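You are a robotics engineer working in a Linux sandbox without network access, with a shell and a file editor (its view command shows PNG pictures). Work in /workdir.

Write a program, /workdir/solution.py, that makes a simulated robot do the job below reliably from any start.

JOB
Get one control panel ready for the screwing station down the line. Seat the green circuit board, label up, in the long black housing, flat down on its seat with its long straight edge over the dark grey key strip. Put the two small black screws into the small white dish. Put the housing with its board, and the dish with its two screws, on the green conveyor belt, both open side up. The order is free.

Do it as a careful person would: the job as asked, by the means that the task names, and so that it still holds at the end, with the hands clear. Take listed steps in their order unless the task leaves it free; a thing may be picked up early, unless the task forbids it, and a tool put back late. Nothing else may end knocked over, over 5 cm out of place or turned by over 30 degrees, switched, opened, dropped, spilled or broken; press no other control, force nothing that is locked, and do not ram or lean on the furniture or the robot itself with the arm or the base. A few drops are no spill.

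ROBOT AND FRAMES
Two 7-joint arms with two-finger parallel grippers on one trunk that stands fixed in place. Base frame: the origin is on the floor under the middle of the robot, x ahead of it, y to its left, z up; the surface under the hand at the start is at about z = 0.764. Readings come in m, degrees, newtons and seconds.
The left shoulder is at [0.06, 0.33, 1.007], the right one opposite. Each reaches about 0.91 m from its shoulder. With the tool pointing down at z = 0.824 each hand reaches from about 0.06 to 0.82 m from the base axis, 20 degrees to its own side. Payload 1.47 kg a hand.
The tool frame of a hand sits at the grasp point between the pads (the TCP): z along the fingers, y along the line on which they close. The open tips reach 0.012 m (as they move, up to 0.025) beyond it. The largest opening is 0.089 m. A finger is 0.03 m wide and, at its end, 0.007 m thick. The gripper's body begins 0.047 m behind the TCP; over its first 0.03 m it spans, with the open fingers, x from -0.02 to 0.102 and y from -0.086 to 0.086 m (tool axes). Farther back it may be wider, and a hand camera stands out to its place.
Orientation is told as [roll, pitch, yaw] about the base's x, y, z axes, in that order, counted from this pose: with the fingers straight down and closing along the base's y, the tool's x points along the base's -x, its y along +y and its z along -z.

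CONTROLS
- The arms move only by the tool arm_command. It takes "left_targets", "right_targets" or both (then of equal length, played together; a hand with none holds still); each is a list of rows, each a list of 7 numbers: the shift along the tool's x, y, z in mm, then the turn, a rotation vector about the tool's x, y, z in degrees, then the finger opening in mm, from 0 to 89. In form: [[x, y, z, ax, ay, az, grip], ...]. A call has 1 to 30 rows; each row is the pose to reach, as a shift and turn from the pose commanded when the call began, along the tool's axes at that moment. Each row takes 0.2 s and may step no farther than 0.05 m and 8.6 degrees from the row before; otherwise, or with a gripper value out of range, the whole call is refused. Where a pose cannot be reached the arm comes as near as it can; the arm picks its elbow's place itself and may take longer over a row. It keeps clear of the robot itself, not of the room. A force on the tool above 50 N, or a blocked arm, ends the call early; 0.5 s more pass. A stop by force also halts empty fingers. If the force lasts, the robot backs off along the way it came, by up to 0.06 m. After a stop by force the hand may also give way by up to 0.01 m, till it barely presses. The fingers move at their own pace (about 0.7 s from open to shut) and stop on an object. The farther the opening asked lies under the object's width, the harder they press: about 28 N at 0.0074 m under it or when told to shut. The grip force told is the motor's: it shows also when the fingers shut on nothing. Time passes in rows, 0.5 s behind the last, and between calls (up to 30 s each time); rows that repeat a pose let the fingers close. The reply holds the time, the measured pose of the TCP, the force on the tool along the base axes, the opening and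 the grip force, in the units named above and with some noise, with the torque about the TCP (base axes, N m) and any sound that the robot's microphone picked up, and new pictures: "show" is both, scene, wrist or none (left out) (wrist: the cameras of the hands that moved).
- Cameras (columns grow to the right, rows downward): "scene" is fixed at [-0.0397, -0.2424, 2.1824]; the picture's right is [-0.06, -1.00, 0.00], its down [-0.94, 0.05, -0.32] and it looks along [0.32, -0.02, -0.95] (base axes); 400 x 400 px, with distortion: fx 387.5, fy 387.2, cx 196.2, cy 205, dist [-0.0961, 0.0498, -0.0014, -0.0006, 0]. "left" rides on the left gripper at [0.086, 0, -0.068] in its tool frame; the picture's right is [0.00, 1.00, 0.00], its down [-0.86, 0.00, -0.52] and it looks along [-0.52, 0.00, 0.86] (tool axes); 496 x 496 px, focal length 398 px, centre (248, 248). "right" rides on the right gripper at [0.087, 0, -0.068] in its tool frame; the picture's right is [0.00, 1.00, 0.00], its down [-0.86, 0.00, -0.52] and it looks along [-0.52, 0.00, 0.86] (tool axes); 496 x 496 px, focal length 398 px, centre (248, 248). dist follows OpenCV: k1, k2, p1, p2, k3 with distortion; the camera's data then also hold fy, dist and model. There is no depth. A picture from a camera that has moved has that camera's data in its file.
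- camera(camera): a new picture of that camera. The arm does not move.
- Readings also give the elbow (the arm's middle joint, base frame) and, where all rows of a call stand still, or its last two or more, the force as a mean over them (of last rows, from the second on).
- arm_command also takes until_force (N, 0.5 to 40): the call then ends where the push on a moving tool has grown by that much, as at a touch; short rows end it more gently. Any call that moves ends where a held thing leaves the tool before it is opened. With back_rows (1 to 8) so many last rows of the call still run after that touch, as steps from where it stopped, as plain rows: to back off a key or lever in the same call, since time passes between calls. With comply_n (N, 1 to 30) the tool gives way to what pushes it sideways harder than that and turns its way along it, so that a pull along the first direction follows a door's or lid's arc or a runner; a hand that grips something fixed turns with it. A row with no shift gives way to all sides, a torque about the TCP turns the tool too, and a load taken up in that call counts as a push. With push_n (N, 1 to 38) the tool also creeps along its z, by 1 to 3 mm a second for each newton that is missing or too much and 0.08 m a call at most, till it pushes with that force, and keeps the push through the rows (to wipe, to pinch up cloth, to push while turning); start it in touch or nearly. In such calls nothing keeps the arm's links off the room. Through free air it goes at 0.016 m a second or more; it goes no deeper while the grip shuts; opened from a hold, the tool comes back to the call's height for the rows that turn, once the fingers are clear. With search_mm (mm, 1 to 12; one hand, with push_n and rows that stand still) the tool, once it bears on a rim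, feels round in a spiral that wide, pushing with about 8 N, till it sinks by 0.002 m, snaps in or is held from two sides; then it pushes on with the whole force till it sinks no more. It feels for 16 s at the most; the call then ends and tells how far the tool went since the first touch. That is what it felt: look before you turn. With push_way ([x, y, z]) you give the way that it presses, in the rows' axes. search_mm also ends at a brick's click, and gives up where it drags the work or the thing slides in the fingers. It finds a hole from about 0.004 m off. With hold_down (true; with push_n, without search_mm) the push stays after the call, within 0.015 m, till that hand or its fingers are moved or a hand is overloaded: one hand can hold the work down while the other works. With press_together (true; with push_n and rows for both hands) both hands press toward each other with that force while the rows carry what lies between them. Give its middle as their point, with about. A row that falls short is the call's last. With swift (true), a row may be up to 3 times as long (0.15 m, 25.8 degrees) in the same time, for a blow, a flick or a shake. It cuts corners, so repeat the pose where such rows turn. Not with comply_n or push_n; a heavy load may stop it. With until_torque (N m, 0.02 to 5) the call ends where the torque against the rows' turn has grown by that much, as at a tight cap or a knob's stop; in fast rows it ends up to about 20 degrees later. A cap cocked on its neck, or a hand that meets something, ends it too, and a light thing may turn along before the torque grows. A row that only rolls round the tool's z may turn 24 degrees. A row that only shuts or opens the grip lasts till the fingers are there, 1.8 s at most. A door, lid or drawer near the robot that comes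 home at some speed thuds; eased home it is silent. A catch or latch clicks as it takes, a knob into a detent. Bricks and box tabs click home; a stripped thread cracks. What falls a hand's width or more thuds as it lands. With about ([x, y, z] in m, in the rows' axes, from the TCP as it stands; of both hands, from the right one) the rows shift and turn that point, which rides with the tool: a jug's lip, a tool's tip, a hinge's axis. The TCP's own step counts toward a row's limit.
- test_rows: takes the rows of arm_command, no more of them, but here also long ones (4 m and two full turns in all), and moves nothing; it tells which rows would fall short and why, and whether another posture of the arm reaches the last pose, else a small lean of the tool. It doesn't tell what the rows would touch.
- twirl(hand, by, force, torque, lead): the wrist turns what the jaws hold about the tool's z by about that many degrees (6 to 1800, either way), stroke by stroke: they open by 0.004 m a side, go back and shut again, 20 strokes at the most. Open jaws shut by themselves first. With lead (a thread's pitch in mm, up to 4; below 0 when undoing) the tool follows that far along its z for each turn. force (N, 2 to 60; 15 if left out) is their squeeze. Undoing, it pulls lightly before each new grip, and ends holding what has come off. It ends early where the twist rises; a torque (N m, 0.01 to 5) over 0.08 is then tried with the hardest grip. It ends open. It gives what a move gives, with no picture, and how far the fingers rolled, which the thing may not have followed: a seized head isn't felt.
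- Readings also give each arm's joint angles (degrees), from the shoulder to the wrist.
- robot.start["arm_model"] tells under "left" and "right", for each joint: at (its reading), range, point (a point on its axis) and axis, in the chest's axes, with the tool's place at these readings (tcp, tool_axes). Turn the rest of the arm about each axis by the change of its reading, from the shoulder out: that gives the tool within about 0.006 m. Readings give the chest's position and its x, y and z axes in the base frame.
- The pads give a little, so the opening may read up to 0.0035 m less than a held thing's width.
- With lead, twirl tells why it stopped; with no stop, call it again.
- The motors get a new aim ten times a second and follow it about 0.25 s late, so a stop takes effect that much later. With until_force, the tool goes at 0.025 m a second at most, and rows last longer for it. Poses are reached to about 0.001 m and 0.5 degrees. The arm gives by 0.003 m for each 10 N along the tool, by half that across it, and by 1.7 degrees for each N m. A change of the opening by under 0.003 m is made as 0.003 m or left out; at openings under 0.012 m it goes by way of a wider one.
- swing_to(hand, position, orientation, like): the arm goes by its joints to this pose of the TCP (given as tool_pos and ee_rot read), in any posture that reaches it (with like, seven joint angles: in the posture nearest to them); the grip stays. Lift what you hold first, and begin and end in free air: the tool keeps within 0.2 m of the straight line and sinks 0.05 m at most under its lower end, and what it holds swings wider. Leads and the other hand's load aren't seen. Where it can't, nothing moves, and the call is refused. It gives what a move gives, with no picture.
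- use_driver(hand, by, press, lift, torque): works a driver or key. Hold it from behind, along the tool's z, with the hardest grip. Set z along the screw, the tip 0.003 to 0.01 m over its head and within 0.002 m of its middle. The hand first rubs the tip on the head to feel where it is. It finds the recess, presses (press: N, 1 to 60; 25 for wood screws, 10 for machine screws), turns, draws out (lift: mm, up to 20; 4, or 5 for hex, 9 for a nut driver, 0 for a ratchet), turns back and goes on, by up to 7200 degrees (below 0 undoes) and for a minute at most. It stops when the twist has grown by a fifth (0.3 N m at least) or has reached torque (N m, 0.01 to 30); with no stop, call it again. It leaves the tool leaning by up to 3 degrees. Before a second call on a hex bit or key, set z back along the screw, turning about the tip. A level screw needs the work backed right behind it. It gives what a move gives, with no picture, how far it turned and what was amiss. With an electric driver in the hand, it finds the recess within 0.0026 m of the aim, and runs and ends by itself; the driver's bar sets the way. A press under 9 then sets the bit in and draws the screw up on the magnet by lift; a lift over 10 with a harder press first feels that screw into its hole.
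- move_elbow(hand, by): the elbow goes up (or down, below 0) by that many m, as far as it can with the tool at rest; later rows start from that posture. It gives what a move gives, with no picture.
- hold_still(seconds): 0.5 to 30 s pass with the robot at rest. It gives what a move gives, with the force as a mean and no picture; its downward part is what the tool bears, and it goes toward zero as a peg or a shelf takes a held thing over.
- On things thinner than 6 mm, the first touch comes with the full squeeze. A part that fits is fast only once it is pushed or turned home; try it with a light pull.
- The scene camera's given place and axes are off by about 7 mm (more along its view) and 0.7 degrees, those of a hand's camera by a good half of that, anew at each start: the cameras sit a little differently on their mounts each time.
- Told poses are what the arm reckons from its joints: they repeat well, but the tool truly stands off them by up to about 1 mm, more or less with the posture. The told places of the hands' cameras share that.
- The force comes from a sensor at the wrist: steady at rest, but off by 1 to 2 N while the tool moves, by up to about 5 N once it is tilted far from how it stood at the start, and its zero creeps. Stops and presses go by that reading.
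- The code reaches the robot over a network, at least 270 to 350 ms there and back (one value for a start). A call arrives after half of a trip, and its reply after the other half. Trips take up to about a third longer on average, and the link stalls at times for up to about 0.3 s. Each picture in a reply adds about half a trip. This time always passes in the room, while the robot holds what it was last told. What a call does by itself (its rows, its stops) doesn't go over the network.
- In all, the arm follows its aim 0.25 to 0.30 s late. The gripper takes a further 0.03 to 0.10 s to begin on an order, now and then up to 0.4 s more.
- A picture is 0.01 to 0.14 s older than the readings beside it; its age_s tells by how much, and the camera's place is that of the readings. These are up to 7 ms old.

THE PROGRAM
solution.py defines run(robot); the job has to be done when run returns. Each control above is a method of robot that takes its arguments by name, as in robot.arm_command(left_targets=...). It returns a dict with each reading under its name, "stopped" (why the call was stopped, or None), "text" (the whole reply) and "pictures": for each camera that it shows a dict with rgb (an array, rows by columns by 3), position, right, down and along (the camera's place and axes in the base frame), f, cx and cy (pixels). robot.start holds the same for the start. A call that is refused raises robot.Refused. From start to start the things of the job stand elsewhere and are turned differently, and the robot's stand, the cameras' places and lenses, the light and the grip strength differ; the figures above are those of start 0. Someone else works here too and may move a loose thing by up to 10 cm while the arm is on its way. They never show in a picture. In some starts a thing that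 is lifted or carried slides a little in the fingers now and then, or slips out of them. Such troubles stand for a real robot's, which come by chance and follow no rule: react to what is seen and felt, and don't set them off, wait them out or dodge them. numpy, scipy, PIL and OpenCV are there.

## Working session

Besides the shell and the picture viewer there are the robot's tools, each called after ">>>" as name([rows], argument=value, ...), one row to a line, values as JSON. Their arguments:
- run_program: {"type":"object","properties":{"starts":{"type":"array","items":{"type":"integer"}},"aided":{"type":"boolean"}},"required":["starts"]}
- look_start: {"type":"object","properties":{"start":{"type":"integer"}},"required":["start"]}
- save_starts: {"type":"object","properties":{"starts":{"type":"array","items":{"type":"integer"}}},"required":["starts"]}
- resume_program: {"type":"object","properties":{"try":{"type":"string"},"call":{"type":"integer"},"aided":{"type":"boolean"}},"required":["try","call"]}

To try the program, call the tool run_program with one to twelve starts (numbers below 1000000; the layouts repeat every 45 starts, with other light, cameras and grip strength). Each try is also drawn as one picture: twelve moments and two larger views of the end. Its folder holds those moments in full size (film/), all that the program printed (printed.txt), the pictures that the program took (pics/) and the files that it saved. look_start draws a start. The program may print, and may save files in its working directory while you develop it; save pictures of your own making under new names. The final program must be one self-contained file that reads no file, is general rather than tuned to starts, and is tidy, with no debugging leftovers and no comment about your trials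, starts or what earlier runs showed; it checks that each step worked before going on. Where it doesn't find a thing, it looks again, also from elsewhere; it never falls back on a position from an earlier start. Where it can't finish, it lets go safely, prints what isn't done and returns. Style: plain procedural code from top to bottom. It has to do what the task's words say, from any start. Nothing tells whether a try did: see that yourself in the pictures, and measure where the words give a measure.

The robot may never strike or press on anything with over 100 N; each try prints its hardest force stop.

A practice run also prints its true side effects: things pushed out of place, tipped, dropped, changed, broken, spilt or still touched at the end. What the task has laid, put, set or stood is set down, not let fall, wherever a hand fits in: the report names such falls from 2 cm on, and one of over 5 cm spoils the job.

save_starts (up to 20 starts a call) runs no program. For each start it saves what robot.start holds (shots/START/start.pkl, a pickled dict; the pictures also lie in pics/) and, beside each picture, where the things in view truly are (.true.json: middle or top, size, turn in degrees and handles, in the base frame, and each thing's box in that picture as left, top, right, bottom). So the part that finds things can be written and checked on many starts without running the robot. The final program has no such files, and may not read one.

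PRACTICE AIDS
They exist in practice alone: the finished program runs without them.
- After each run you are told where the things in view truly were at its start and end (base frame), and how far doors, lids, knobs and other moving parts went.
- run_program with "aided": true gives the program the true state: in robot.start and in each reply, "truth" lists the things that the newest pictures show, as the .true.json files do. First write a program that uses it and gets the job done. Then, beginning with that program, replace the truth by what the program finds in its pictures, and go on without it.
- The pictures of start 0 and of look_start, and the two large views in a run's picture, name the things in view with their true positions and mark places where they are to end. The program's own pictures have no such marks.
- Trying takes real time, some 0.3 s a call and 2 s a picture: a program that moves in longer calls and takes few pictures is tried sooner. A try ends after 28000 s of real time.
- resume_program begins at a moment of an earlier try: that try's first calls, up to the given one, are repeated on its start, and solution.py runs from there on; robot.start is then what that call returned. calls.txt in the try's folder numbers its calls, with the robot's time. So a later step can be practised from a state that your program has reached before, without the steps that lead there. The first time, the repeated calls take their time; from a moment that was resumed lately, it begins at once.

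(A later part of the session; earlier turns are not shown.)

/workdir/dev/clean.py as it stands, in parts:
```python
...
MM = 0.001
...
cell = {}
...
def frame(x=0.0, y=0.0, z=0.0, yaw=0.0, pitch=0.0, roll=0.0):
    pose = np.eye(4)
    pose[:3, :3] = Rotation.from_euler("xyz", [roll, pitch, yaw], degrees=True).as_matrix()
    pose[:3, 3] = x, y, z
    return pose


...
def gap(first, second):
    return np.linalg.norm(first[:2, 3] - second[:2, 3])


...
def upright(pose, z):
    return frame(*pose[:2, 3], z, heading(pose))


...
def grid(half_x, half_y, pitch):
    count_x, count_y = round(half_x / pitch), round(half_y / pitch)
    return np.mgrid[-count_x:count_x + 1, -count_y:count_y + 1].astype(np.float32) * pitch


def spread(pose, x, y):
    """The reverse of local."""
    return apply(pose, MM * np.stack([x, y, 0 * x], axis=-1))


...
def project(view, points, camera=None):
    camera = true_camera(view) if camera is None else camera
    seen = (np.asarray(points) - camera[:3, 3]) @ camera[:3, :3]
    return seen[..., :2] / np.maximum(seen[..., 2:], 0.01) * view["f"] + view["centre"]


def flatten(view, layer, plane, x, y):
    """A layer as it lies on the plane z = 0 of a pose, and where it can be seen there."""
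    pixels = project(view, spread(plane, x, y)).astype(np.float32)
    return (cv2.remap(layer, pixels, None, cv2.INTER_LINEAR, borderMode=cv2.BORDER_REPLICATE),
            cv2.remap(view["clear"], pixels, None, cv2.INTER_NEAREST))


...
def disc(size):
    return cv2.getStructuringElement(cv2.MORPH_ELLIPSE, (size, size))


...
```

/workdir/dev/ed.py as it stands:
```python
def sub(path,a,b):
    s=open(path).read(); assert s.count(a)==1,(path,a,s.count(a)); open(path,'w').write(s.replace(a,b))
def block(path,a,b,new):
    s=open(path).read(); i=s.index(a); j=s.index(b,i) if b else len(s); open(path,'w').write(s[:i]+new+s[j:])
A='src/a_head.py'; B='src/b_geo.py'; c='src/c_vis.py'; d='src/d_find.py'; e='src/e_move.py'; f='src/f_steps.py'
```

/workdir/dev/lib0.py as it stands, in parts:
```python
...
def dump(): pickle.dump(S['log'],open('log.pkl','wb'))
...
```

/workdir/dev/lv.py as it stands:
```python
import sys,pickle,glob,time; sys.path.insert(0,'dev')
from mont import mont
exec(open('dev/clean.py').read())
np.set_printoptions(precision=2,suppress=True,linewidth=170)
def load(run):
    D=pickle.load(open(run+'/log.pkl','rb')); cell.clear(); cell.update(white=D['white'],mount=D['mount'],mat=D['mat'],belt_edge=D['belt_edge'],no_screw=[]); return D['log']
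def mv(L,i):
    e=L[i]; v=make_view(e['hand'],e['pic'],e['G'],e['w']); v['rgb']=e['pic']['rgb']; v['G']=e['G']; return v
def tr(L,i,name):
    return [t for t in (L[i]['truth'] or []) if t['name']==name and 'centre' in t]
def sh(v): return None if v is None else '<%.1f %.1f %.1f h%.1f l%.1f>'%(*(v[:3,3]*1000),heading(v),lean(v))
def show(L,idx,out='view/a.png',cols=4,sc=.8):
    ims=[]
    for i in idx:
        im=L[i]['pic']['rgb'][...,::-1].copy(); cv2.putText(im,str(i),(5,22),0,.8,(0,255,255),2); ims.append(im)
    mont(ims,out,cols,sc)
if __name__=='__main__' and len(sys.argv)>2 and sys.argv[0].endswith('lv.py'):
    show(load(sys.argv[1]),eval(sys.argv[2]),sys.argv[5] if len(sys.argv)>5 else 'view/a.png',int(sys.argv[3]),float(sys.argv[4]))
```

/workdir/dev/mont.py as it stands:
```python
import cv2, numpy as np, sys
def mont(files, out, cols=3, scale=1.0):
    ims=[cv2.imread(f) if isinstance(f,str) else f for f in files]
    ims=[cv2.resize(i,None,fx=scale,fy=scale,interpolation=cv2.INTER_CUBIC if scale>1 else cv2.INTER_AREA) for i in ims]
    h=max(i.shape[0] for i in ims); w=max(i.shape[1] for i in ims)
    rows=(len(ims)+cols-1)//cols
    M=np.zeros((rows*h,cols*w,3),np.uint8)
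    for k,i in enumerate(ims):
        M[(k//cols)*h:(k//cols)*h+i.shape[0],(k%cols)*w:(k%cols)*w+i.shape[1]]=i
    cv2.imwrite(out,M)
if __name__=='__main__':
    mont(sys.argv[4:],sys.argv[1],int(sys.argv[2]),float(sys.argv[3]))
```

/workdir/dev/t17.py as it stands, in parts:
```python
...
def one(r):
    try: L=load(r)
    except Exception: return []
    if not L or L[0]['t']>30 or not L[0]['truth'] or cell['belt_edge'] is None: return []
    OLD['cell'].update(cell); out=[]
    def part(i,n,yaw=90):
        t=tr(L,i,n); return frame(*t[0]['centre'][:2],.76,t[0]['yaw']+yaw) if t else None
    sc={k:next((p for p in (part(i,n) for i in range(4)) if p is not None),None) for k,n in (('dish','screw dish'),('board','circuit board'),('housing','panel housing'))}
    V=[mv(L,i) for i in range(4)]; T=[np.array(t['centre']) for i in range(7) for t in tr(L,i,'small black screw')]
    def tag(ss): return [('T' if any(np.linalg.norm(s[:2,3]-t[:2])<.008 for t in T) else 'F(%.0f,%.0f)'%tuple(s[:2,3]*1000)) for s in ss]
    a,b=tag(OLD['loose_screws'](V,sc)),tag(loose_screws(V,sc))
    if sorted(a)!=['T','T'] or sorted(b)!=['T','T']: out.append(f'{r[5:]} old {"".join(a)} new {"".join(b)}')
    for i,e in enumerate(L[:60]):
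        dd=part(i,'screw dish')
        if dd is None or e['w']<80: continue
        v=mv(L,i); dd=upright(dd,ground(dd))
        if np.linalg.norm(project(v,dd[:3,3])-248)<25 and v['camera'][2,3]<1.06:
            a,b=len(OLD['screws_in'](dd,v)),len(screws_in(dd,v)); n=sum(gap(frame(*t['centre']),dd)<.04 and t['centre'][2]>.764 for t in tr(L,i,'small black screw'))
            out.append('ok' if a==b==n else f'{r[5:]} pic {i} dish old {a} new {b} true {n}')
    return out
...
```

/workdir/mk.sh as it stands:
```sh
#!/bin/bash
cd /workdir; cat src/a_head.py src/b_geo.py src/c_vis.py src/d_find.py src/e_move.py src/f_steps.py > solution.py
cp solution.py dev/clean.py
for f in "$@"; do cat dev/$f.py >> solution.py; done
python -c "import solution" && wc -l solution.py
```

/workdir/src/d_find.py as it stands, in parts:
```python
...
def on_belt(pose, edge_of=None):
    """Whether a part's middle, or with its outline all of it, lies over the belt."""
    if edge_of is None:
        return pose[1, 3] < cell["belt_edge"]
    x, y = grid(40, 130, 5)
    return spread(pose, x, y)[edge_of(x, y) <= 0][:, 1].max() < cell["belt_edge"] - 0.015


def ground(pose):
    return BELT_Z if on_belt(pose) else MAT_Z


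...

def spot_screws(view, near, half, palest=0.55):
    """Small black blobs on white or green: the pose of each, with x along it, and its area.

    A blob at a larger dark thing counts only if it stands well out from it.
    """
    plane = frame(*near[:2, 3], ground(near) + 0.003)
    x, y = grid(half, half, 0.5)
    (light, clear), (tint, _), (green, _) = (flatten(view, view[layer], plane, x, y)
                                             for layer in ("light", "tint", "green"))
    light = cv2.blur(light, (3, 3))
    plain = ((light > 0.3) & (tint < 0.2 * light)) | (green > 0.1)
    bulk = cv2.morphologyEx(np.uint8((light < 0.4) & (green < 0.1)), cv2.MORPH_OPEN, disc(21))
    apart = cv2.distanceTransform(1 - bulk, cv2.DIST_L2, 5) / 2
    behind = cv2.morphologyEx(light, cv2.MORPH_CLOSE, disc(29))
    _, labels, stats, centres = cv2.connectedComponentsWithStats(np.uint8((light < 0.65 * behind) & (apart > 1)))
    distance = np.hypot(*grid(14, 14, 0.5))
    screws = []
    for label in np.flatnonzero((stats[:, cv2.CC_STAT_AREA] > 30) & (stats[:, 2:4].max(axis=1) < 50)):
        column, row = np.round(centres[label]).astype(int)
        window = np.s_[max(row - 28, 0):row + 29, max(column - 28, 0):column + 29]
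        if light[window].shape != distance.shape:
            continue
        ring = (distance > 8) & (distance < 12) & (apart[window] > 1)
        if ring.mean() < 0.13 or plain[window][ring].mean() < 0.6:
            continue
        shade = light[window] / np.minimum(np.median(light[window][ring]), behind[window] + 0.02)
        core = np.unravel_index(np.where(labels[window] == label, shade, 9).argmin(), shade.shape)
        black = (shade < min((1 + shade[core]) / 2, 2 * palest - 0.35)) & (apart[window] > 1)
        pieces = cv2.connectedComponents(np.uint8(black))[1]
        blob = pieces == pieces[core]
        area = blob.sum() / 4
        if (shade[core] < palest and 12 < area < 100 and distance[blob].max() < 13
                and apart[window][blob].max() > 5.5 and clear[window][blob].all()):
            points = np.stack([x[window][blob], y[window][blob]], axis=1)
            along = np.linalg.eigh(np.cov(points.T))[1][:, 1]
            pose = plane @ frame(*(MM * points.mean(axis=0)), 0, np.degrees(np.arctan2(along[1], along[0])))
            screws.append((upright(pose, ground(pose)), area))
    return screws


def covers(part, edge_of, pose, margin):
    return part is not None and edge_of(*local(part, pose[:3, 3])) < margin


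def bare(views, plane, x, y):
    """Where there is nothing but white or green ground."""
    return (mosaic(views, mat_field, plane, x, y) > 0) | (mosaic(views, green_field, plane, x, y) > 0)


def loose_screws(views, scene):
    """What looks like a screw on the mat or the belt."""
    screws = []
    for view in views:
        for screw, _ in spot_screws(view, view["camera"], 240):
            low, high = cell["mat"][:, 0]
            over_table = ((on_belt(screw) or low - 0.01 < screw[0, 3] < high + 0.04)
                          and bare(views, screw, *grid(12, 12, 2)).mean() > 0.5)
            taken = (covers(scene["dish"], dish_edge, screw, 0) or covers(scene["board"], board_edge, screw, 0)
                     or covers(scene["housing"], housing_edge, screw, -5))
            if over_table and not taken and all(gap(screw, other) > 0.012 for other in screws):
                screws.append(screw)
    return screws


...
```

View /workdir/view/a.png

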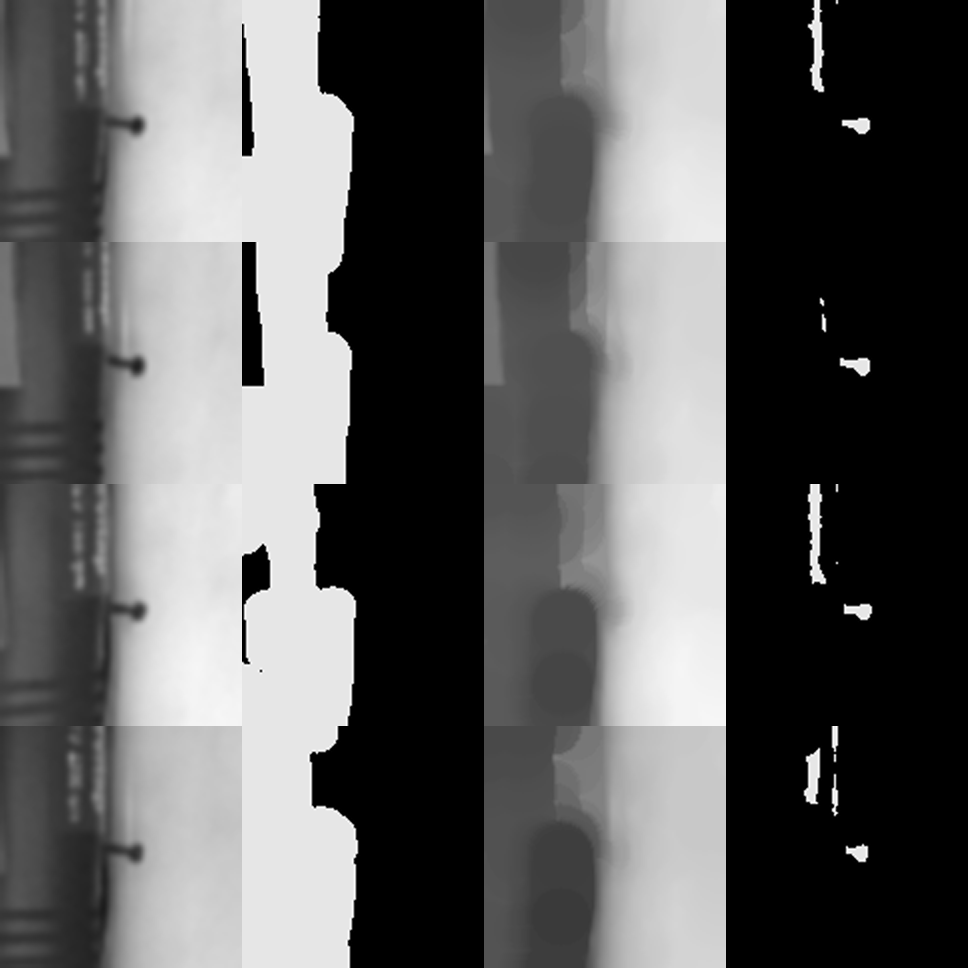

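```bash
cd /workdir && cat > dev/t20.py <<'E'
exec(open('dev/lv.py').read().split("if __name__")[0])
L=load('runs/023_start34')
S=frame(0.575,-0.457,0.763)
for i in (2,24,32,40):
    view=mv(L,i)
    R=spot_screws(view,view['camera'],240)
    print(i,[(sh(s),a,round(bare([view],s,*grid(12,12,2)).mean(),2)) for s,a in R])
E
python dev/t20.py; python dev/t17.py 'runs/0[12]*'
```

```text
2 [('<527.5 -494.5 760.0 h95.4 l0.0>', np.float64(64.75), np.float64(0.53)), ('<576.0 -454.2 760.0 h82.3 l0.0>', np.float64(18.0), np.float64(0.67)), ('<663.6 -494.9 760.0 h-145.6 l0.0>', np.float64(73.5), np.float64(0.49))]
24 [('<524.4 -492.0 760.0 h94.1 l0.0>', np.float64(60.0), np.float64(0.52)), ('<542.4 -298.8 760.0 h-168.3 l0.0>', np.float64(25.75), np.float64(0.97)), ('<575.6 -454.2 760.0 h77.4 l0.0>', np.float64(20.25), np.float64(0.65)), ('<661.0 -493.1 760.0 h48.2 l0.0>', np.float64(82.0), np.float64(0.5))]
32 [('<513.8 -461.7 760.0 h170.3 l0.0>', np.float64(70.5), np.float64(0.54)), ('<529.4 -496.3 760.0 h107.7 l0.0>', np.float64(60.25), np.float64(0.51)), ('<543.4 -299.0 760.0 h-166.1 l0.0>', np.float64(24.5), np.float64(0.97)), ('<576.5 -454.0 760.0 h82.5 l0.0>', np.float64(20.0), np.float64(0.7)), ('<666.5 -495.3 760.0 h105.9 l0.0>', np.float64(65.5), np.float64(0.47))]
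40 [('<525.0 -497.2 760.0 h100.0 l0.0>', np.float64(41.0), np.float64(0.51)), ('<542.9 -299.7 760.0 h-167.5 l0.0>', np.float64(25.25), np.float64(0.96)), ('<576.4 -454.1 760.0 h78.5 l0.0>', np.float64(17.25), np.float64(0.66)), ('<661.2 -497.1 760.0 h-168.4 l0.0>', np.float64(61.75), np.float64(0.48))]
177 dish views agree
010_start10 old TT new F(438,1)TF(443,-27)T
010_start6 old TT new F(692,-89)F(443,-173)TT
011_start11 old T new TTF(511,-462)
011_start12 old TT new TF(641,-40)T
011_start13 old TT new F(437,21)TT
011_start17 old TT new F(691,-90)TF(444,-173)F(581,25)T
012_start11 old T new TT
012_start13 old TT new F(437,21)TTF(340,-493)
012_start14 old TT new TTF(345,-491)
012_start17 old TT new F(690,-89)TF(444,-174)F(685,-40)TF(458,-545)
012_start18 old TTF(451,-490) new TTF(445,-121)F(539,109)F(451,-490)
013_start16 old TT new TF(696,-36)T
013_start18 old TT new TTF(450,-491)
013_start19 old TT new TF(592,-35)TF(610,-495)
013_start20 old TT new F(693,-89)F(445,-172)TT
017_start21 old TT new F(641,-86)TTF(389,-543)
017_start24 old TT new TF(693,-43)TF(448,-494)
017_start25 old TT new TF(642,-35)T
017_start27 old TT new TTF(451,-489)
017_start28 old TF(587,326)T new TF(587,326)TF(585,-37)F(607,-76)F(341,-542)
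017_start30 old TT new TTF(451,-494)
019_start27 old TT new TTF(450,-490)
020_start28 old TF(587,326)T new TF(587,326)TF(342,-542)
023_start24 old TT new TF(693,-43)TF(449,-493)
023_start31 old TT new F(642,-41)TT
023_start32 old TT new F(539,-87)F(695,-86)F(447,-172)TT
023_start33 old TT new TTF(452,-492)
023_start34 old T new T
023_start35 old TT new TTF(693,-91)F(445,-173)
023_start36 old F(589,325)TT new F(589,325)F(592,-92)TTF(342,-544)
```

```bash
cd /workdir && cat > /tmp/e9.py <<'E'
exec(open('dev/ed.py').read())
block(d,'def spot_screws','def covers','''def spot_screws(view, near, half, palest=0.55):
    """Small black blobs on white or green: the pose of each, with x along it, and its area."""
    plane = frame(*near[:2, 3], ground(near) + 0.003)
    x, y = grid(half, half, 0.5)
    (light, clear), (tint, _), (green, _) = (flatten(view, view[layer], plane, x, y)
                                             for layer in ("light", "tint", "green"))
    light = cv2.blur(light, (3, 3))
    plain = ((light > 0.3) & (tint < 0.2 * light)) | (green > 0.1)
    behind = cv2.morphologyEx(light, cv2.MORPH_CLOSE, disc(29))
    _, labels, stats, centres = cv2.connectedComponentsWithStats(np.uint8(light < 0.65 * behind))
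    distance = np.hypot(*grid(14, 14, 0.5))
    ring = (distance > 8) & (distance < 12)
    screws = []
    for label in np.flatnonzero((stats[:, cv2.CC_STAT_AREA] > 30) & (stats[:, 2:4].max(axis=1) < 50)):
        column, row = np.round(centres[label]).astype(int)
        window = np.s_[max(row - 28, 0):row + 29, max(column - 28, 0):column + 29]
        if light[window].shape != ring.shape or plain[window][ring].mean() < 0.6:
            continue
        shade = light[window] / np.minimum(np.median(light[window][ring]), behind[window] + 0.02)
        core = np.unravel_index(np.where(labels[window] == label, shade, 9).argmin(), shade.shape)
        pieces = cv2.connectedComponents(np.uint8(shade < min((1 + shade[core]) / 2, 2 * palest - 0.35)))[1]
        blob = pieces == pieces[core]
        area = blob.sum() / 4
        if shade[core] < palest and 12 < area < 100 and distance[blob].max() < 13 and clear[window][blob].all():
            points = np.stack([x[window][blob], y[window][blob]], axis=1)
            along = np.linalg.eigh(np.cov(points.T))[1][:, 1]
            pose = plane @ frame(*(MM * points.mean(axis=0)), 0, np.degrees(np.arctan2(along[1], along[0])))
            screws.append((upright(pose, ground(pose)), area))
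    return screws


''')
sub(d,'bare(views, screw, *grid(12, 12, 2)).mean() > 0.5)','bare([view], screw, *grid(12, 12, 2)).mean() > 0.6)')
E
python /tmp/e9.py && ./mk.sh dbg && python dev/t20.py; python dev/t17.py 'runs/0[12]*'
```

```text
1275 solution.py
2 [('<436.2 -212.2 760.0 h117.8 l0.0>', np.float64(54.0), np.float64(0.06)), ('<527.5 -493.8 760.0 h91.9 l0.0>', np.float64(72.25), np.float64(0.51)), ('<575.9 -454.7 760.0 h82.0 l0.0>', np.float64(19.25), np.float64(0.63))]
24 [('<542.4 -298.8 760.0 h-168.3 l0.0>', np.float64(25.75), np.float64(0.97)), ('<575.4 -454.7 760.0 h78.2 l0.0>', np.float64(21.5), np.float64(0.64))]
32 [('<529.5 -495.4 760.0 h96.6 l0.0>', np.float64(72.75), np.float64(0.51)), ('<543.4 -299.0 760.0 h-166.1 l0.0>', np.float64(24.5), np.float64(0.97)), ('<576.2 -455.3 760.0 h80.0 l0.0>', np.float64(24.75), np.float64(0.64))]
40 [('<542.9 -299.7 760.0 h-167.5 l0.0>', np.float64(25.25), np.float64(0.96)), ('<576.2 -455.6 760.0 h77.9 l0.0>', np.float64(22.5), np.float64(0.6))]
177 dish views agree
010_start1 old TT new F(633,65)F(636,12)TTF(386,-491)
010_start10 old TT new F(438,1)TF(443,-27)TF(385,-491)
010_start2 old TT new TF(585,67)F(586,11)TF(339,-489)
010_start4 old TT new F(588,8)F(634,-35)TF(584,66)T
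010_start5 old TT new TF(685,63)F(498,-122)T
010_start6 old TT new F(496,-174)TT
010_start7 old TT new TF(636,62)TF(387,-494)
010_start8 old TT new F(635,63)F(637,13)TT
011_start11 old T new TF(634,68)
011_start12 old TT new TF(634,61)T
011_start13 old TT new F(437,21)F(586,9)TF(581,67)TF(334,-494)
011_start14 old TT new TF(587,12)F(633,-33)F(633,66)T
011_start15 old TT new TTF(385,-491)
011_start17 old TT new TF(498,-174)F(581,25)T
012_start11 old T new TF(634,68)F(387,-493)
012_start13 old TT new F(437,21)F(586,9)TTF(338,-494)
012_start14 old TT new TF(587,12)F(633,-33)F(633,66)T
012_start15 old TT new F(634,64)TTF(386,-493)
012_start17 old TT new F(684,8)TF(498,-175)TF(436,-544)F(458,-545)
012_start18 old TTF(451,-490) new TTF(685,64)F(539,109)F(436,-492)F(451,-490)
013_start18 old TT new TTF(450,-491)
013_start19 old TT new TF(586,65)F(587,11)F(592,-37)F(633,67)T
013_start20 old TT new F(499,-173)TF(686,19)TF(437,-542)
017_start21 old TT new F(634,12)F(636,-32)TTF(387,-542)
017_start24 old TT new TTF(449,-494)
017_start25 old TT new TF(638,11)TF(387,-492)
017_start27 old TT new TTF(436,-490)F(451,-489)
017_start28 old TF(587,326)T new TF(583,14)F(587,326)TF(339,-542)
017_start29 old TT new TF(634,64)TF(387,-495)
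017_start30 old TT new TTF(436,-495)F(451,-494)
019_start27 old TT new TTF(450,-490)
020_start28 old TF(587,326)T new TF(583,15)F(587,326)TF(585,-34)F(339,-542)
023_start24 old TT new TTF(434,-495)F(449,-493)
023_start31 old TT new F(633,63)TTF(635,16)F(385,-494)
023_start32 old TT new F(539,-87)F(499,-173)TTF(437,-542)
023_start33 old TT new TTF(437,-493)F(452,-492)
023_start34 old T new TF(634,64)F(637,12)TF(384,-491)
023_start35 old TT new TTF(685,13)F(437,-544)
023_start36 old F(589,325)TT new F(586,-44)F(589,325)F(633,13)F(608,-78)TT
```

```bash
cd /workdir && cat > dev/t21.py <<'E'
exec(open('dev/lv.py').read().split("if __name__")[0])
import re,os
from multiprocessing import Pool
src=open('src/d_find.py').read()
s=src[src.index('def spot_screws'):src.index('def covers')]
s=s.replace("screws.append((upright(pose, ground(pose)), area))","ev=np.sqrt(np.linalg.eigvalsh(np.cov(points.T))); screws.append((upright(pose, ground(pose)), dict(area=area,shade=shade[core],abs=light[window][core],rel=light[window][core]/np.median(light[window][ring]),far=distance[blob].max(),s0=ev[0],s1=ev[1],plain=plain[window][ring].mean(),beh=behind[window][core]/np.percentile(light[window][ring],75),even=np.mean(np.abs(light[window][ring]/np.percentile(light[window][ring],75)-1)<.15))))").replace('def spot_screws','def spot2')
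exec(s)
def one(r):
    try: L=load(r)
    except Exception: return []
    if not L or L[0]['t']>30 or not L[0]['truth'] or cell['belt_edge'] is None: return []
    out=[]
    def part(i,n,yaw=90):
        t=tr(L,i,n); return frame(*t[0]['centre'][:2],.76,t[0]['yaw']+yaw) if t else None
    sc={k:next((p for p in (part(i,n) for i in range(4)) if p is not None),None) for k,n in (('dish','screw dish'),('board','circuit board'),('housing','panel housing'))}
    T=[np.array(t['centre']) for i in range(7) for t in tr(L,i,'small black screw')]
    for i in range(4):
        view=mv(L,i)
        for screw,f in spot2(view,view['camera'],240):
            low, high = cell["mat"][:, 0]
            f['bare']=bare([view], screw, *grid(12, 12, 2)).mean()
            if not (on_belt(screw) or low - 0.01 < screw[0, 3] < high + 0.04) or f['bare']<.5: continue
            if (covers(sc["dish"], dish_edge, screw, 0) or covers(sc["board"], board_edge, screw, 0) or covers(sc["housing"], housing_edge, screw, -5)): continue
            t=any(np.linalg.norm(screw[:2,3]-t[:2])<.008 for t in T)
            out.append((t,r[5:],i,np.round(screw[:2,3]*1000).astype(int),f))
    return out
with Pool(os.cpu_count()) as p: R=sum(p.map(one,sorted(glob.glob(sys.argv[1]))),[])
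pickle.dump(R,open('/tmp/R.pkl','wb'))
for t in (True,False):
    S=[r for r in R if r[0]==t]; print(t,len(S))
    for k in S[0][4]: print('  ',k,np.percentile([r[4][k] for r in S],[0,2,10,50,90,98,100]))
E
python dev/t21.py 'runs/0[012]*'
```

```text
True 147
   area [16.5  19.94 23.15 26.75 30.75 32.52 33.25]
   shade [0.08 0.1  0.13 0.23 0.3  0.36 0.43]
   abs [0.08 0.1  0.13 0.22 0.32 0.4  0.43]
   rel [0.08 0.1  0.13 0.23 0.29 0.36 0.42]
   far [2.69 4.47 5.   5.39 5.7  6.02 6.26]
   s0 [0.77 0.85 0.91 1.   1.11 1.18 1.2 ]
   s1 [1.36 2.07 2.38 2.63 2.81 2.99 3.03]
   plain [0.78 0.9  1.   1.   1.   1.   1.  ]
   beh [0.69 0.74 0.91 0.98 1.   1.01 1.01]
   even [0.38 0.4  0.87 1.   1.   1.   1.  ]
   bare [0.59 0.74 0.94 0.96 0.98 0.98 0.99]
False 216
   area [12.25 12.5  15.5  24.38 57.5  75.05 98.25]
   shade [0.14 0.15 0.21 0.35 0.51 0.54 0.55]
   abs [0.03 0.06 0.11 0.21 0.32 0.43 0.56]
   rel [0.05 0.08 0.14 0.31 0.5  0.54 0.55]
   far [ 2.69  3.04  3.64  5.59  8.97 12.38 12.65]
   s0 [0.59 0.7  0.86 1.16 1.64 2.09 2.37]
   s1 [1.28 1.4  1.54 2.19 3.62 5.21 5.8 ]
   plain [0.61 0.62 0.67 0.71 0.95 1.   1.  ]
   beh [0.22 0.26 0.43 0.68 0.85 0.99 1.09]
   even [0.03 0.09 0.2  0.44 0.55 0.61 0.84]
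   bare [0.5  0.5  0.52 0.61 0.76 0.96 0.99]
```

```bash
cd /workdir && cat > dev/t22.py <<'E'
exec(open('dev/lv.py').read().split("if __name__")[0])
R=pickle.load(open('/tmp/R.pkl','rb'))
def p(r): print(r[0],r[1],r[2],r[3],' '.join('%s %.2f'%kv for kv in r[4].items()))
for r in R:
    if r[0] and r[4]['even']<.8: p(r)
F=[r for r in R if not r[0] and 16<r[4]['area']<40 and r[4]['far']<7 and r[4]['shade']<.45 and r[4]['bare']>.55]
print(len(F))
ims=[]
for r in F:
    L=load('runs/'+r[1]); v=mv(L,r[2]); x,y=grid(25,25,0.4)
    pix=project(v,spread(frame(*r[3]/1000,.763),-x,-y)).astype(np.float32)
    im=cv2.remap(v['rgb'],pix,None,cv2.INTER_LINEAR)[...,::-1].copy(); cv2.putText(im,'%d,%d'%tuple(r[3]),(3,12),0,.4,(0,255,255),1); ims.append(im)
mont(ims,'view/a.png',10,1.0)
E
python dev/t22.py
```

```text
True 008_start0 2 [ 533 -233] area 22.75 shade 0.21 abs 0.21 rel 0.20 far 5.10 s0 0.97 s1 2.32 plain 1.00 beh 0.73 even 0.39 bare 0.97
True 009_start23 2 [ 403 -386] area 25.25 shade 0.28 abs 0.22 rel 0.28 far 5.32 s0 0.98 s1 2.48 plain 1.00 beh 0.88 even 0.61 bare 0.86
True 010_start1 2 [ 535 -259] area 24.00 shade 0.28 abs 0.26 rel 0.26 far 5.10 s0 0.96 s1 2.54 plain 1.00 beh 0.69 even 0.38 bare 0.98
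True 010_start6 2 [ 543 -310] area 23.00 shade 0.28 abs 0.32 rel 0.26 far 5.02 s0 0.92 s1 2.42 plain 1.00 beh 0.70 even 0.38 bare 0.97
True 011_start12 1 [537 -99] area 20.25 shade 0.25 abs 0.30 rel 0.25 far 5.00 s0 0.79 s1 2.54 plain 1.00 beh 0.91 even 0.47 bare 0.98
True 011_start15 1 [ 540 -146] area 22.00 shade 0.27 abs 0.35 rel 0.27 far 5.39 s0 0.85 s1 2.62 plain 1.00 beh 0.86 even 0.51 bare 0.98
True 012_start15 1 [ 539 -146] area 21.75 shade 0.23 abs 0.28 rel 0.23 far 5.15 s0 0.85 s1 2.67 plain 1.00 beh 0.85 even 0.50 bare 0.98
True 017_start24 0 [674  62] area 27.00 shade 0.24 abs 0.21 rel 0.22 far 5.41 s0 1.00 s1 2.72 plain 0.90 beh 0.88 even 0.69 bare 0.88
True 017_start24 1 [673  61] area 31.25 shade 0.21 abs 0.17 rel 0.19 far 6.26 s0 1.02 s1 2.95 plain 0.89 beh 0.85 even 0.66 bare 0.83
True 023_start24 0 [674  62] area 27.25 shade 0.23 abs 0.20 rel 0.22 far 5.15 s0 0.99 s1 2.70 plain 0.90 beh 0.88 even 0.69 bare 0.88
True 023_start24 1 [673  61] area 31.00 shade 0.22 abs 0.17 rel 0.20 far 6.04 s0 1.02 s1 2.97 plain 0.89 beh 0.83 even 0.66 bare 0.83
True 023_start31 1 [ 560 -147] area 21.50 shade 0.30 abs 0.31 rel 0.29 far 4.72 s0 0.89 s1 2.35 plain 1.00 beh 0.74 even 0.40 bare 0.97
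True 023_start34 2 [ 576 -455] area 19.25 shade 0.23 abs 0.17 rel 0.22 far 5.02 s0 0.88 s1 2.26 plain 0.78 beh 0.79 even 0.49 bare 0.63
69
```

View /workdir/view/a.png

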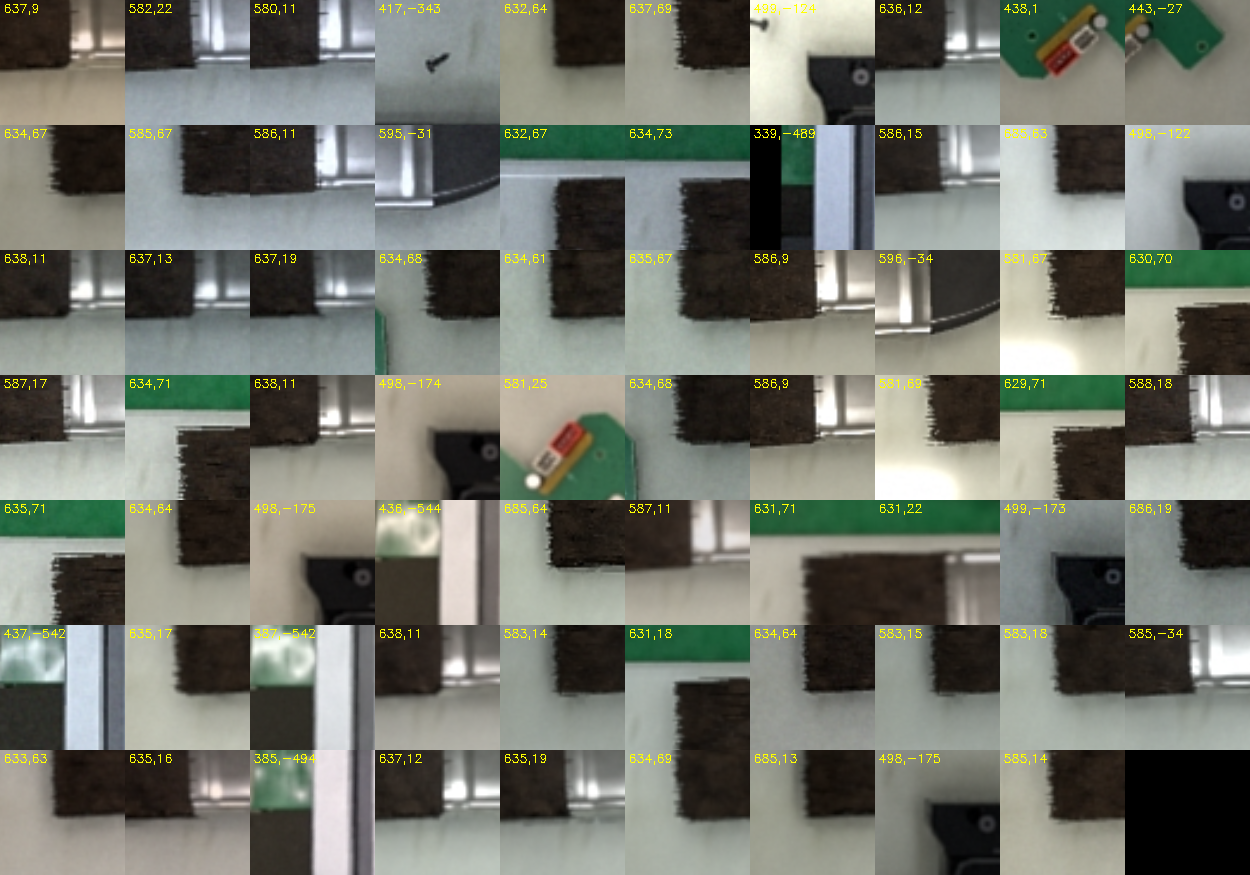

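```bash
cd /workdir && sed -i 's/dict(area=area,/dict(border=(light[window][cv2.dilate(np.uint8(blob),disc(11))>cv2.dilate(np.uint8(blob),disc(5))]>light[window][core]+.25*(np.median(light[window][ring])-light[window][core])).mean(),area=area,/' dev/t21.py && python dev/t21.py 'runs/0[012]*' | grep -E 'True|False|border' && sed -i "s/^F=\[r for r in R if .*/F=[r for r in R if not r[0] and r[4]['border']>.72]\nfor r in F: p(r)/" dev/t22.py && python dev/t22.py | cut -c1-200 | grep -E 'False|start34'
```

```text
True 147
   border [0.9 1.  1.  1.  1.  1.  1. ]
False 216
   border [0.44 0.49 0.56 0.65 1.   1.   1.  ]
True 023_start34 2 [ 576 -455] border 0.90 area 19.25 shade 0.23 abs 0.17 rel 0.22 far 5.02 s0 0.88 s1 2.26 plain 0.78 beh 0.79 even 0.49 bare 0.63
False 008_start0 2 [ 528 -497] border 1.00 area 67.00 shade 0.35 abs 0.17 rel 0.35 far 6.80 s0 1.64 s1 3.37 plain 0.62 beh 0.83 even 0.13 bare 0.51
False 009_start2 1 [644 207] border 1.00 area 71.75 shade 0.48 abs 0.16 rel 0.48 far 12.09 s0 1.64 s1 4.09 plain 0.99 beh 0.78 even 0.11 bare 0.96
False 009_start2 2 [ 417 -343] border 1.00 area 28.25 shade 0.23 abs 0.19 rel 0.23 far 5.41 s0 0.97 s1 2.79 plain 1.00 beh 0.94 even 0.84 bare 0.96
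False 009_start23 2 [ 525 -494] border 1.00 area 69.50 shade 0.35 abs 0.18 rel 0.35 far 8.14 s0 1.73 s1 3.37 plain 0.70 beh 0.82 even 0.11 bare 0.53
False 009_start3 2 [ 530 -496] border 1.00 area 72.25 shade 0.32 abs 0.17 rel 0.32 far 6.80 s0 1.78 s1 3.34 plain 0.75 beh 0.85 even 0.10 bare 0.54
False 009_start9 1 [646 131] border 0.99 area 29.25 shade 0.48 abs 0.34 rel 0.48 far 8.94 s0 1.30 s1 3.07 plain 0.75 beh 0.78 even 0.48 bare 0.75
False 009_start9 2 [ 583 -498] border 1.00 area 91.25 shade 0.37 abs 0.19 rel 0.37 far 8.54 s0 2.20 s1 3.52 plain 0.78 beh 0.85 even 0.12 bare 0.53
False 010_start10 0 [438   1] border 0.83 area 37.50 shade 0.31 abs 0.24 rel 0.30 far 6.02 s0 1.31 s1 3.35 plain 0.88 beh 0.82 even 0.52 bare 0.75
False 010_start10 2 [ 524 -493] border 1.00 area 66.75 shade 0.34 abs 0.18 rel 0.34 far 7.76 s0 1.70 s1 3.30 plain 0.77 beh 0.83 even 0.14 bare 0.52
False 010_start2 2 [ 471 -493] border 1.00 area 38.75 shade 0.33 abs 0.16 rel 0.33 far 5.59 s0 1.06 s1 2.95 plain 0.67 beh 0.73 even 0.06 bare 0.50
False 010_start6 3 [ 431 -535] border 1.00 area 63.50 shade 0.49 abs 0.19 rel 0.49 far 12.04 s0 0.93 s1 5.80 plain 0.93 beh 0.83 even 0.26 bare 0.53
False 010_start8 2 [ 528 -493] border 1.00 area 65.75 shade 0.33 abs 0.15 rel 0.33 far 6.80 s0 1.71 s1 3.20 plain 0.61 beh 0.78 even 0.11 bare 0.50
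False 011_start13 0 [437  21] border 0.87 area 48.75 shade 0.36 abs 0.23 rel 0.32 far 6.40 s0 1.51 s1 3.43 plain 0.92 beh 0.68 even 0.49 bare 0.71
False 011_start14 0 [633 -33] border 0.74 area 23.75 shade 0.46 abs 0.23 rel 0.46 far 9.62 s0 1.21 s1 3.11 plain 0.87 beh 0.72 even 0.28 bare 0.61
False 011_start15 2 [ 529 -495] border 1.00 area 64.50 shade 0.34 abs 0.16 rel 0.34 far 6.67 s0 1.74 s1 3.09 plain 0.69 beh 0.72 even 0.12 bare 0.53
False 011_start17 0 [692 -93] border 0.85 area 39.25 shade 0.34 abs 0.21 rel 0.33 far 11.07 s0 0.71 s1 4.97 plain 0.67 beh 0.75 even 0.44 bare 0.54
False 011_start17 1 [581  25] border 0.85 area 23.00 shade 0.42 abs 0.34 rel 0.42 far 6.73 s0 0.69 s1 3.13 plain 0.70 beh 0.80 even 0.49 bare 0.70
False 012_start13 0 [437  21] border 0.85 area 48.50 shade 0.36 abs 0.23 rel 0.31 far 6.73 s0 1.50 s1 3.43 plain 0.91 beh 0.68 even 0.49 bare 0.71
False 012_start13 0 [633 -33] border 0.89 area 22.75 shade 0.42 abs 0.19 rel 0.42 far 6.52 s0 1.22 s1 2.32 plain 0.72 beh 0.76 even 0.16 bare 0.51
False 012_start13 3 [ 338 -494] border 0.77 area 29.75 shade 0.39 abs 0.22 rel 0.38 far 7.02 s0 1.10 s1 3.48 plain 0.76 beh 0.41 even 0.41 bare 0.82
False 012_start14 0 [633 -33] border 0.74 area 24.75 shade 0.46 abs 0.23 rel 0.46 far 9.62 s0 1.20 s1 3.14 plain 0.86 beh 0.74 even 0.28 bare 0.62
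False 012_start15 2 [ 528 -495] border 1.00 area 67.75 shade 0.36 abs 0.17 rel 0.36 far 7.16 s0 1.73 s1 3.23 plain 0.70 beh 0.70 even 0.19 bare 0.54
False 012_start17 0 [692 -93] border 0.85 area 38.50 shade 0.36 abs 0.22 rel 0.35 far 11.70 s0 0.67 s1 5.18 plain 0.68 beh 0.70 even 0.38 bare 0.53
False 012_start18 1 [539 109] border 0.83 area 42.75 shade 0.48 abs 0.42 rel 0.48 far 12.65 s0 1.19 s1 5.76 plain 1.00 beh 1.02 even 0.52 bare 0.99
False 012_start18 3 [ 451 -490] border 0.99 area 38.75 shade 0.54 abs 0.37 rel 0.54 far 7.28 s0 1.12 s1 2.92 plain 0.96 beh 0.67 even 0.36 bare 0.86
False 013_start16 2 [ 585 -496] border 1.00 area 87.50 shade 0.34 abs 0.17 rel 0.34 far 7.16 s0 2.22 s1 3.27 plain 0.71 beh 0.84 even 0.15 bare 0.50
False 013_start18 3 [ 450 -491] border 1.00 area 63.75 shade 0.51 abs 0.35 rel 0.51 far 7.91 s0 1.60 s1 3.24 plain 0.97 beh 0.68 even 0.36 bare 0.89
False 013_start19 0 [592 -37] border 0.82 area 39.75 shade 0.34 abs 0.26 rel 0.33 far 12.65 s0 0.86 s1 4.83 plain 0.77 beh 0.82 even 0.52 bare 0.65
False 017_start21 0 [642 -90] border 0.85 area 43.50 shade 0.38 abs 0.23 rel 0.38 far 12.50 s0 0.72 s1 5.52 plain 0.68 beh 0.68 even 0.40 bare 0.53
False 017_start24 3 [ 449 -494] border 1.00 area 61.50 shade 0.54 abs 0.38 rel 0.54 far 8.25 s0 1.47 s1 3.40 plain 0.98 beh 0.57 even 0.38 bare 0.95
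False 017_start27 2 [ 584 -493] border 1.00 area 98.25 shade 0.35 abs 0.18 rel 0.35 far 8.54 s0 2.36 s1 3.50 plain 0.76 beh 0.87 even 0.21 bare 0.50
False 017_start27 3 [ 451 -489] border 1.00 area 57.75 shade 0.54 abs 0.35 rel 0.54 far 8.25 s0 1.44 s1 3.27 plain 0.97 beh 0.60 even 0.37 bare 0.92
False 017_start28 0 [587 326] border 1.00 area 45.75 shade 0.52 abs 0.52 rel 0.52 far 7.76 s0 1.27 s1 3.20 plain 1.00 beh 1.03 even 0.63 bare 0.96
False 017_start28 3 [ 339 -542] border 0.77 area 42.50 shade 0.44 abs 0.27 rel 0.41 far 8.06 s0 1.25 s1 3.17 plain 0.79 beh 0.42 even 0.40 bare 0.78
False 017_start29 2 [ 528 -496] border 1.00 area 70.75 shade 0.40 abs 0.24 rel 0.40 far 8.25 s0 1.75 s1 3.40 plain 0.81 beh 0.84 even 0.14 bare 0.51
False 017_start30 2 [ 583 -498] border 1.00 area 92.00 shade 0.31 abs 0.15 rel 0.31 far 8.08 s0 2.37 s1 3.29 plain 0.72 beh 0.79 even 0.08 bare 0.52
False 017_start30 3 [ 451 -494] border 0.93 area 76.25 shade 0.45 abs 0.41 rel 0.45 far 8.86 s0 1.83 s1 3.51 plain 0.99 beh 0.79 even 0.40 bare 0.92
False 019_start27 3 [ 450 -490] border 1.00 area 62.75 shade 0.54 abs 0.36 rel 0.54 far 8.38 s0 1.50 s1 3.47 plain 0.98 beh 0.61 even 0.36 bare 0.93
False 020_start28 0 [587 326] border 1.00 area 46.25 shade 0.51 abs 0.51 rel 0.51 far 7.76 s0 1.29 s1 3.15 plain 1.00 beh 1.03 even 0.62 bare 0.96
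False 020_start28 3 [ 339 -542] border 0.76 area 39.50 shade 0.46 abs 0.27 rel 0.44 far 10.01 s0 1.17 s1 3.25 plain 0.72 beh 0.41 even 0.41 bare 0.80
False 023_start24 0 [737   9] border 0.94 area 16.25 shade 0.44 abs 0.13 rel 0.44 far 3.61 s0 0.98 s1 1.48 plain 0.70 beh 0.74 even 0.05 bare 0.50
False 023_start24 3 [ 449 -493] border 1.00 area 57.25 shade 0.54 abs 0.37 rel 0.54 far 8.38 s0 1.38 s1 3.35 plain 0.97 beh 0.57 even 0.38 bare 0.93
False 023_start31 2 [ 527 -497] border 1.00 area 63.50 shade 0.34 abs 0.19 rel 0.34 far 6.67 s0 1.65 s1 3.18 plain 0.75 beh 0.85 even 0.16 bare 0.50
False 023_start32 0 [539 -87] border 0.94 area 40.25 shade 0.26 abs 0.19 rel 0.26 far 6.71 s0 1.24 s1 3.27 plain 0.85 beh 0.80 even 0.49 bare 0.70
False 023_start32 0 [696 -91] border 0.93 area 50.00 shade 0.34 abs 0.18 rel 0.34 far 12.50 s0 0.79 s1 5.50 plain 0.63 beh 0.66 even 0.36 bare 0.51
False 023_start33 1 [740  20] border 0.89 area 22.75 shade 0.53 abs 0.15 rel 0.53 far 6.00 s0 1.25 s1 2.17 plain 0.68 beh 1.09 even 0.25 bare 0.53
False 023_start33 3 [ 452 -492] border 1.00 area 63.50 shade 0.50 abs 0.36 rel 0.50 far 7.65 s0 1.60 s1 3.19 plain 0.96 beh 0.66 even 0.37 bare 0.89
False 023_start34 2 [ 528 -494] border 1.00 area 72.25 shade 0.35 abs 0.17 rel 0.35 far 8.14 s0 1.65 s1 3.63 plain 0.66 beh 0.84 even 0.14 bare 0.51
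False 023_start35 0 [693 -92] border 0.96 area 46.50 shade 0.35 abs 0.22 rel 0.33 far 11.70 s0 0.78 s1 5.22 plain 0.75 beh 0.70 even 0.40 bare 0.60
False 023_start36 0 [589 325] border 1.00 area 34.00 shade 0.55 abs 0.56 rel 0.55 far 6.32 s0 1.11 s1 2.71 plain 1.00 beh 1.00 even 0.65 bare 0.98
False 023_start36 2 [ 472 -550] border 1.00 area 40.00 shade 0.39 abs 0.20 rel 0.39 far 5.70 s0 1.18 s1 2.83 plain 0.75 beh 0.83 even 0.13 bare 0.51
```

View /workdir/view/a.png

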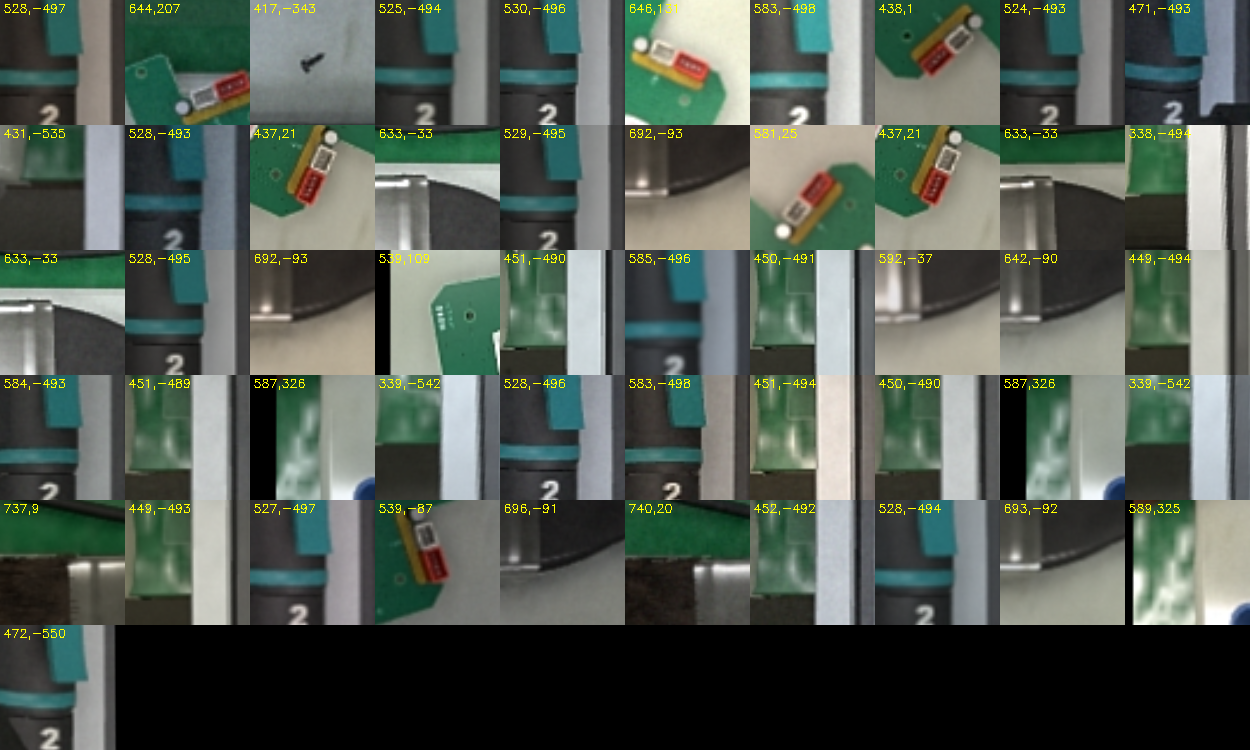

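```bash
cd /workdir && cat > /tmp/e10.py <<'E'
exec(open('dev/ed.py').read())
block(d,'def spot_screws','def covers','''def spot_screws(view, near, half, palest=0.55):
    """Small black blobs on white or green: the pose of each, with x along it, and its area."""
    plane = frame(*near[:2, 3], ground(near) + 0.003)
    x, y = grid(half, half, 0.5)
    (light, clear), (tint, _), (green, _) = (flatten(view, view[layer], plane, x, y)
                                             for layer in ("light", "tint", "green"))
    light = cv2.blur(light, (3, 3))
    plain = ((light > 0.3) & (tint < 0.2 * light)) | (green > 0.1)
    behind = cv2.morphologyEx(light, cv2.MORPH_CLOSE, disc(29))
    _, labels, stats, centres = cv2.connectedComponentsWithStats(np.uint8(light < 0.65 * behind))
    distance = np.hypot(*grid(14, 14, 0.5))
    ring = (distance > 8) & (distance < 12)
    screws = []
    for label in np.flatnonzero((stats[:, cv2.CC_STAT_AREA] > 30) & (stats[:, 2:4].max(axis=1) < 50)):
        column, row = np.round(centres[label]).astype(int)
        window = np.s_[max(row - 28, 0):row + 29, max(column - 28, 0):column + 29]
        if light[window].shape != ring.shape or plain[window][ring].mean() < 0.6:
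            continue
        patch = light[window] / np.median(light[window][ring])
        shade = np.maximum(patch, light[window] / (behind[window] + 0.02))
        core = np.unravel_index(np.where(labels[window] == label, shade, 9).argmin(), shade.shape)
        pieces = cv2.connectedComponents(np.uint8(shade < min((1 + shade[core]) / 2, 2 * palest - 0.35)))[1]
        blob = pieces == pieces[core]
        area, length = blob.sum() / 4, 2 * distance[blob].max()
        # A corner of a larger dark thing has no pale border all round.
        border = cv2.dilate(np.uint8(blob), disc(11)) > cv2.dilate(np.uint8(blob), disc(5))
        alone = (patch[border] > 0.25 + 0.75 * patch[core]).mean() > 0.82
        single = shade[core] < palest and 12 < area < 40 and length < 17
        pair = shade[core] < 0.42 and 30 < area < 100 and length < 26 and plain[window][ring].mean() > 0.9
        if alone and (single or pair) and clear[window][blob].all():
            points = np.stack([x[window][blob], y[window][blob]], axis=1)
            along = np.linalg.eigh(np.cov(points.T))[1][:, 1]
            pose = plane @ frame(*(MM * points.mean(axis=0)), 0, np.degrees(np.arctan2(along[1], along[0])))
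            screws.append((upright(pose, ground(pose)), area))
    return screws


''')
block(d,'def loose_screws','def screws_in','''def loose_screws(views, scene):
    """What looks like a screw on the mat or the belt, the likeliest first."""
    low, high = cell["mat"][:, 0]
    blobs = [(abs(area - 26), screw) for view in views for screw, area in spot_screws(view, view["camera"], 240)
             if bare([view], screw, *grid(12, 12, 2)).mean() > 0.56]
    screws = []
    for _, screw in sorted(blobs, key=lambda blob: blob[0]):
        over_table = on_belt(screw) or low - 0.01 < screw[0, 3] < high + 0.04
        taken = (covers(scene["dish"], dish_edge, screw, 0) or covers(scene["board"], board_edge, screw, 4)
                 or covers(scene["housing"], housing_edge, screw, -5))
        if over_table and not taken and all(gap(screw, other) > 0.012 for other in screws):
            screws.append(screw)
    return screws


''')
E
python /tmp/e10.py && ./mk.sh dbg && python dev/t17.py 'runs/0[012]*'
```

```text
1281 solution.py
198 dish views agree
009_start2 old TF(644,207)F(417,-343) new F(417,-343)T
011_start11 old T new T
012_start11 old T new T
012_start18 old TTF(451,-490) new TTF(451,-490)
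017_start28 old TF(587,326)T new TT
020_start28 old TF(587,326)T new TT
023_start34 old T new TT
023_start36 old F(589,325)TT new TTF(589,325)<string>:532: RuntimeWarning: Mean of empty slice.
numpy/_core/_methods.py:144: RuntimeWarning: invalid value encountered in scalar divide
  ret = ret.dtype.type(ret / rcount)
<string>:532: RuntimeWarning: Mean of empty slice.
numpy/_core/_methods.py:144: RuntimeWarning: invalid value encountered in scalar divide
  ret = ret.dtype.type(ret / rcount)
```

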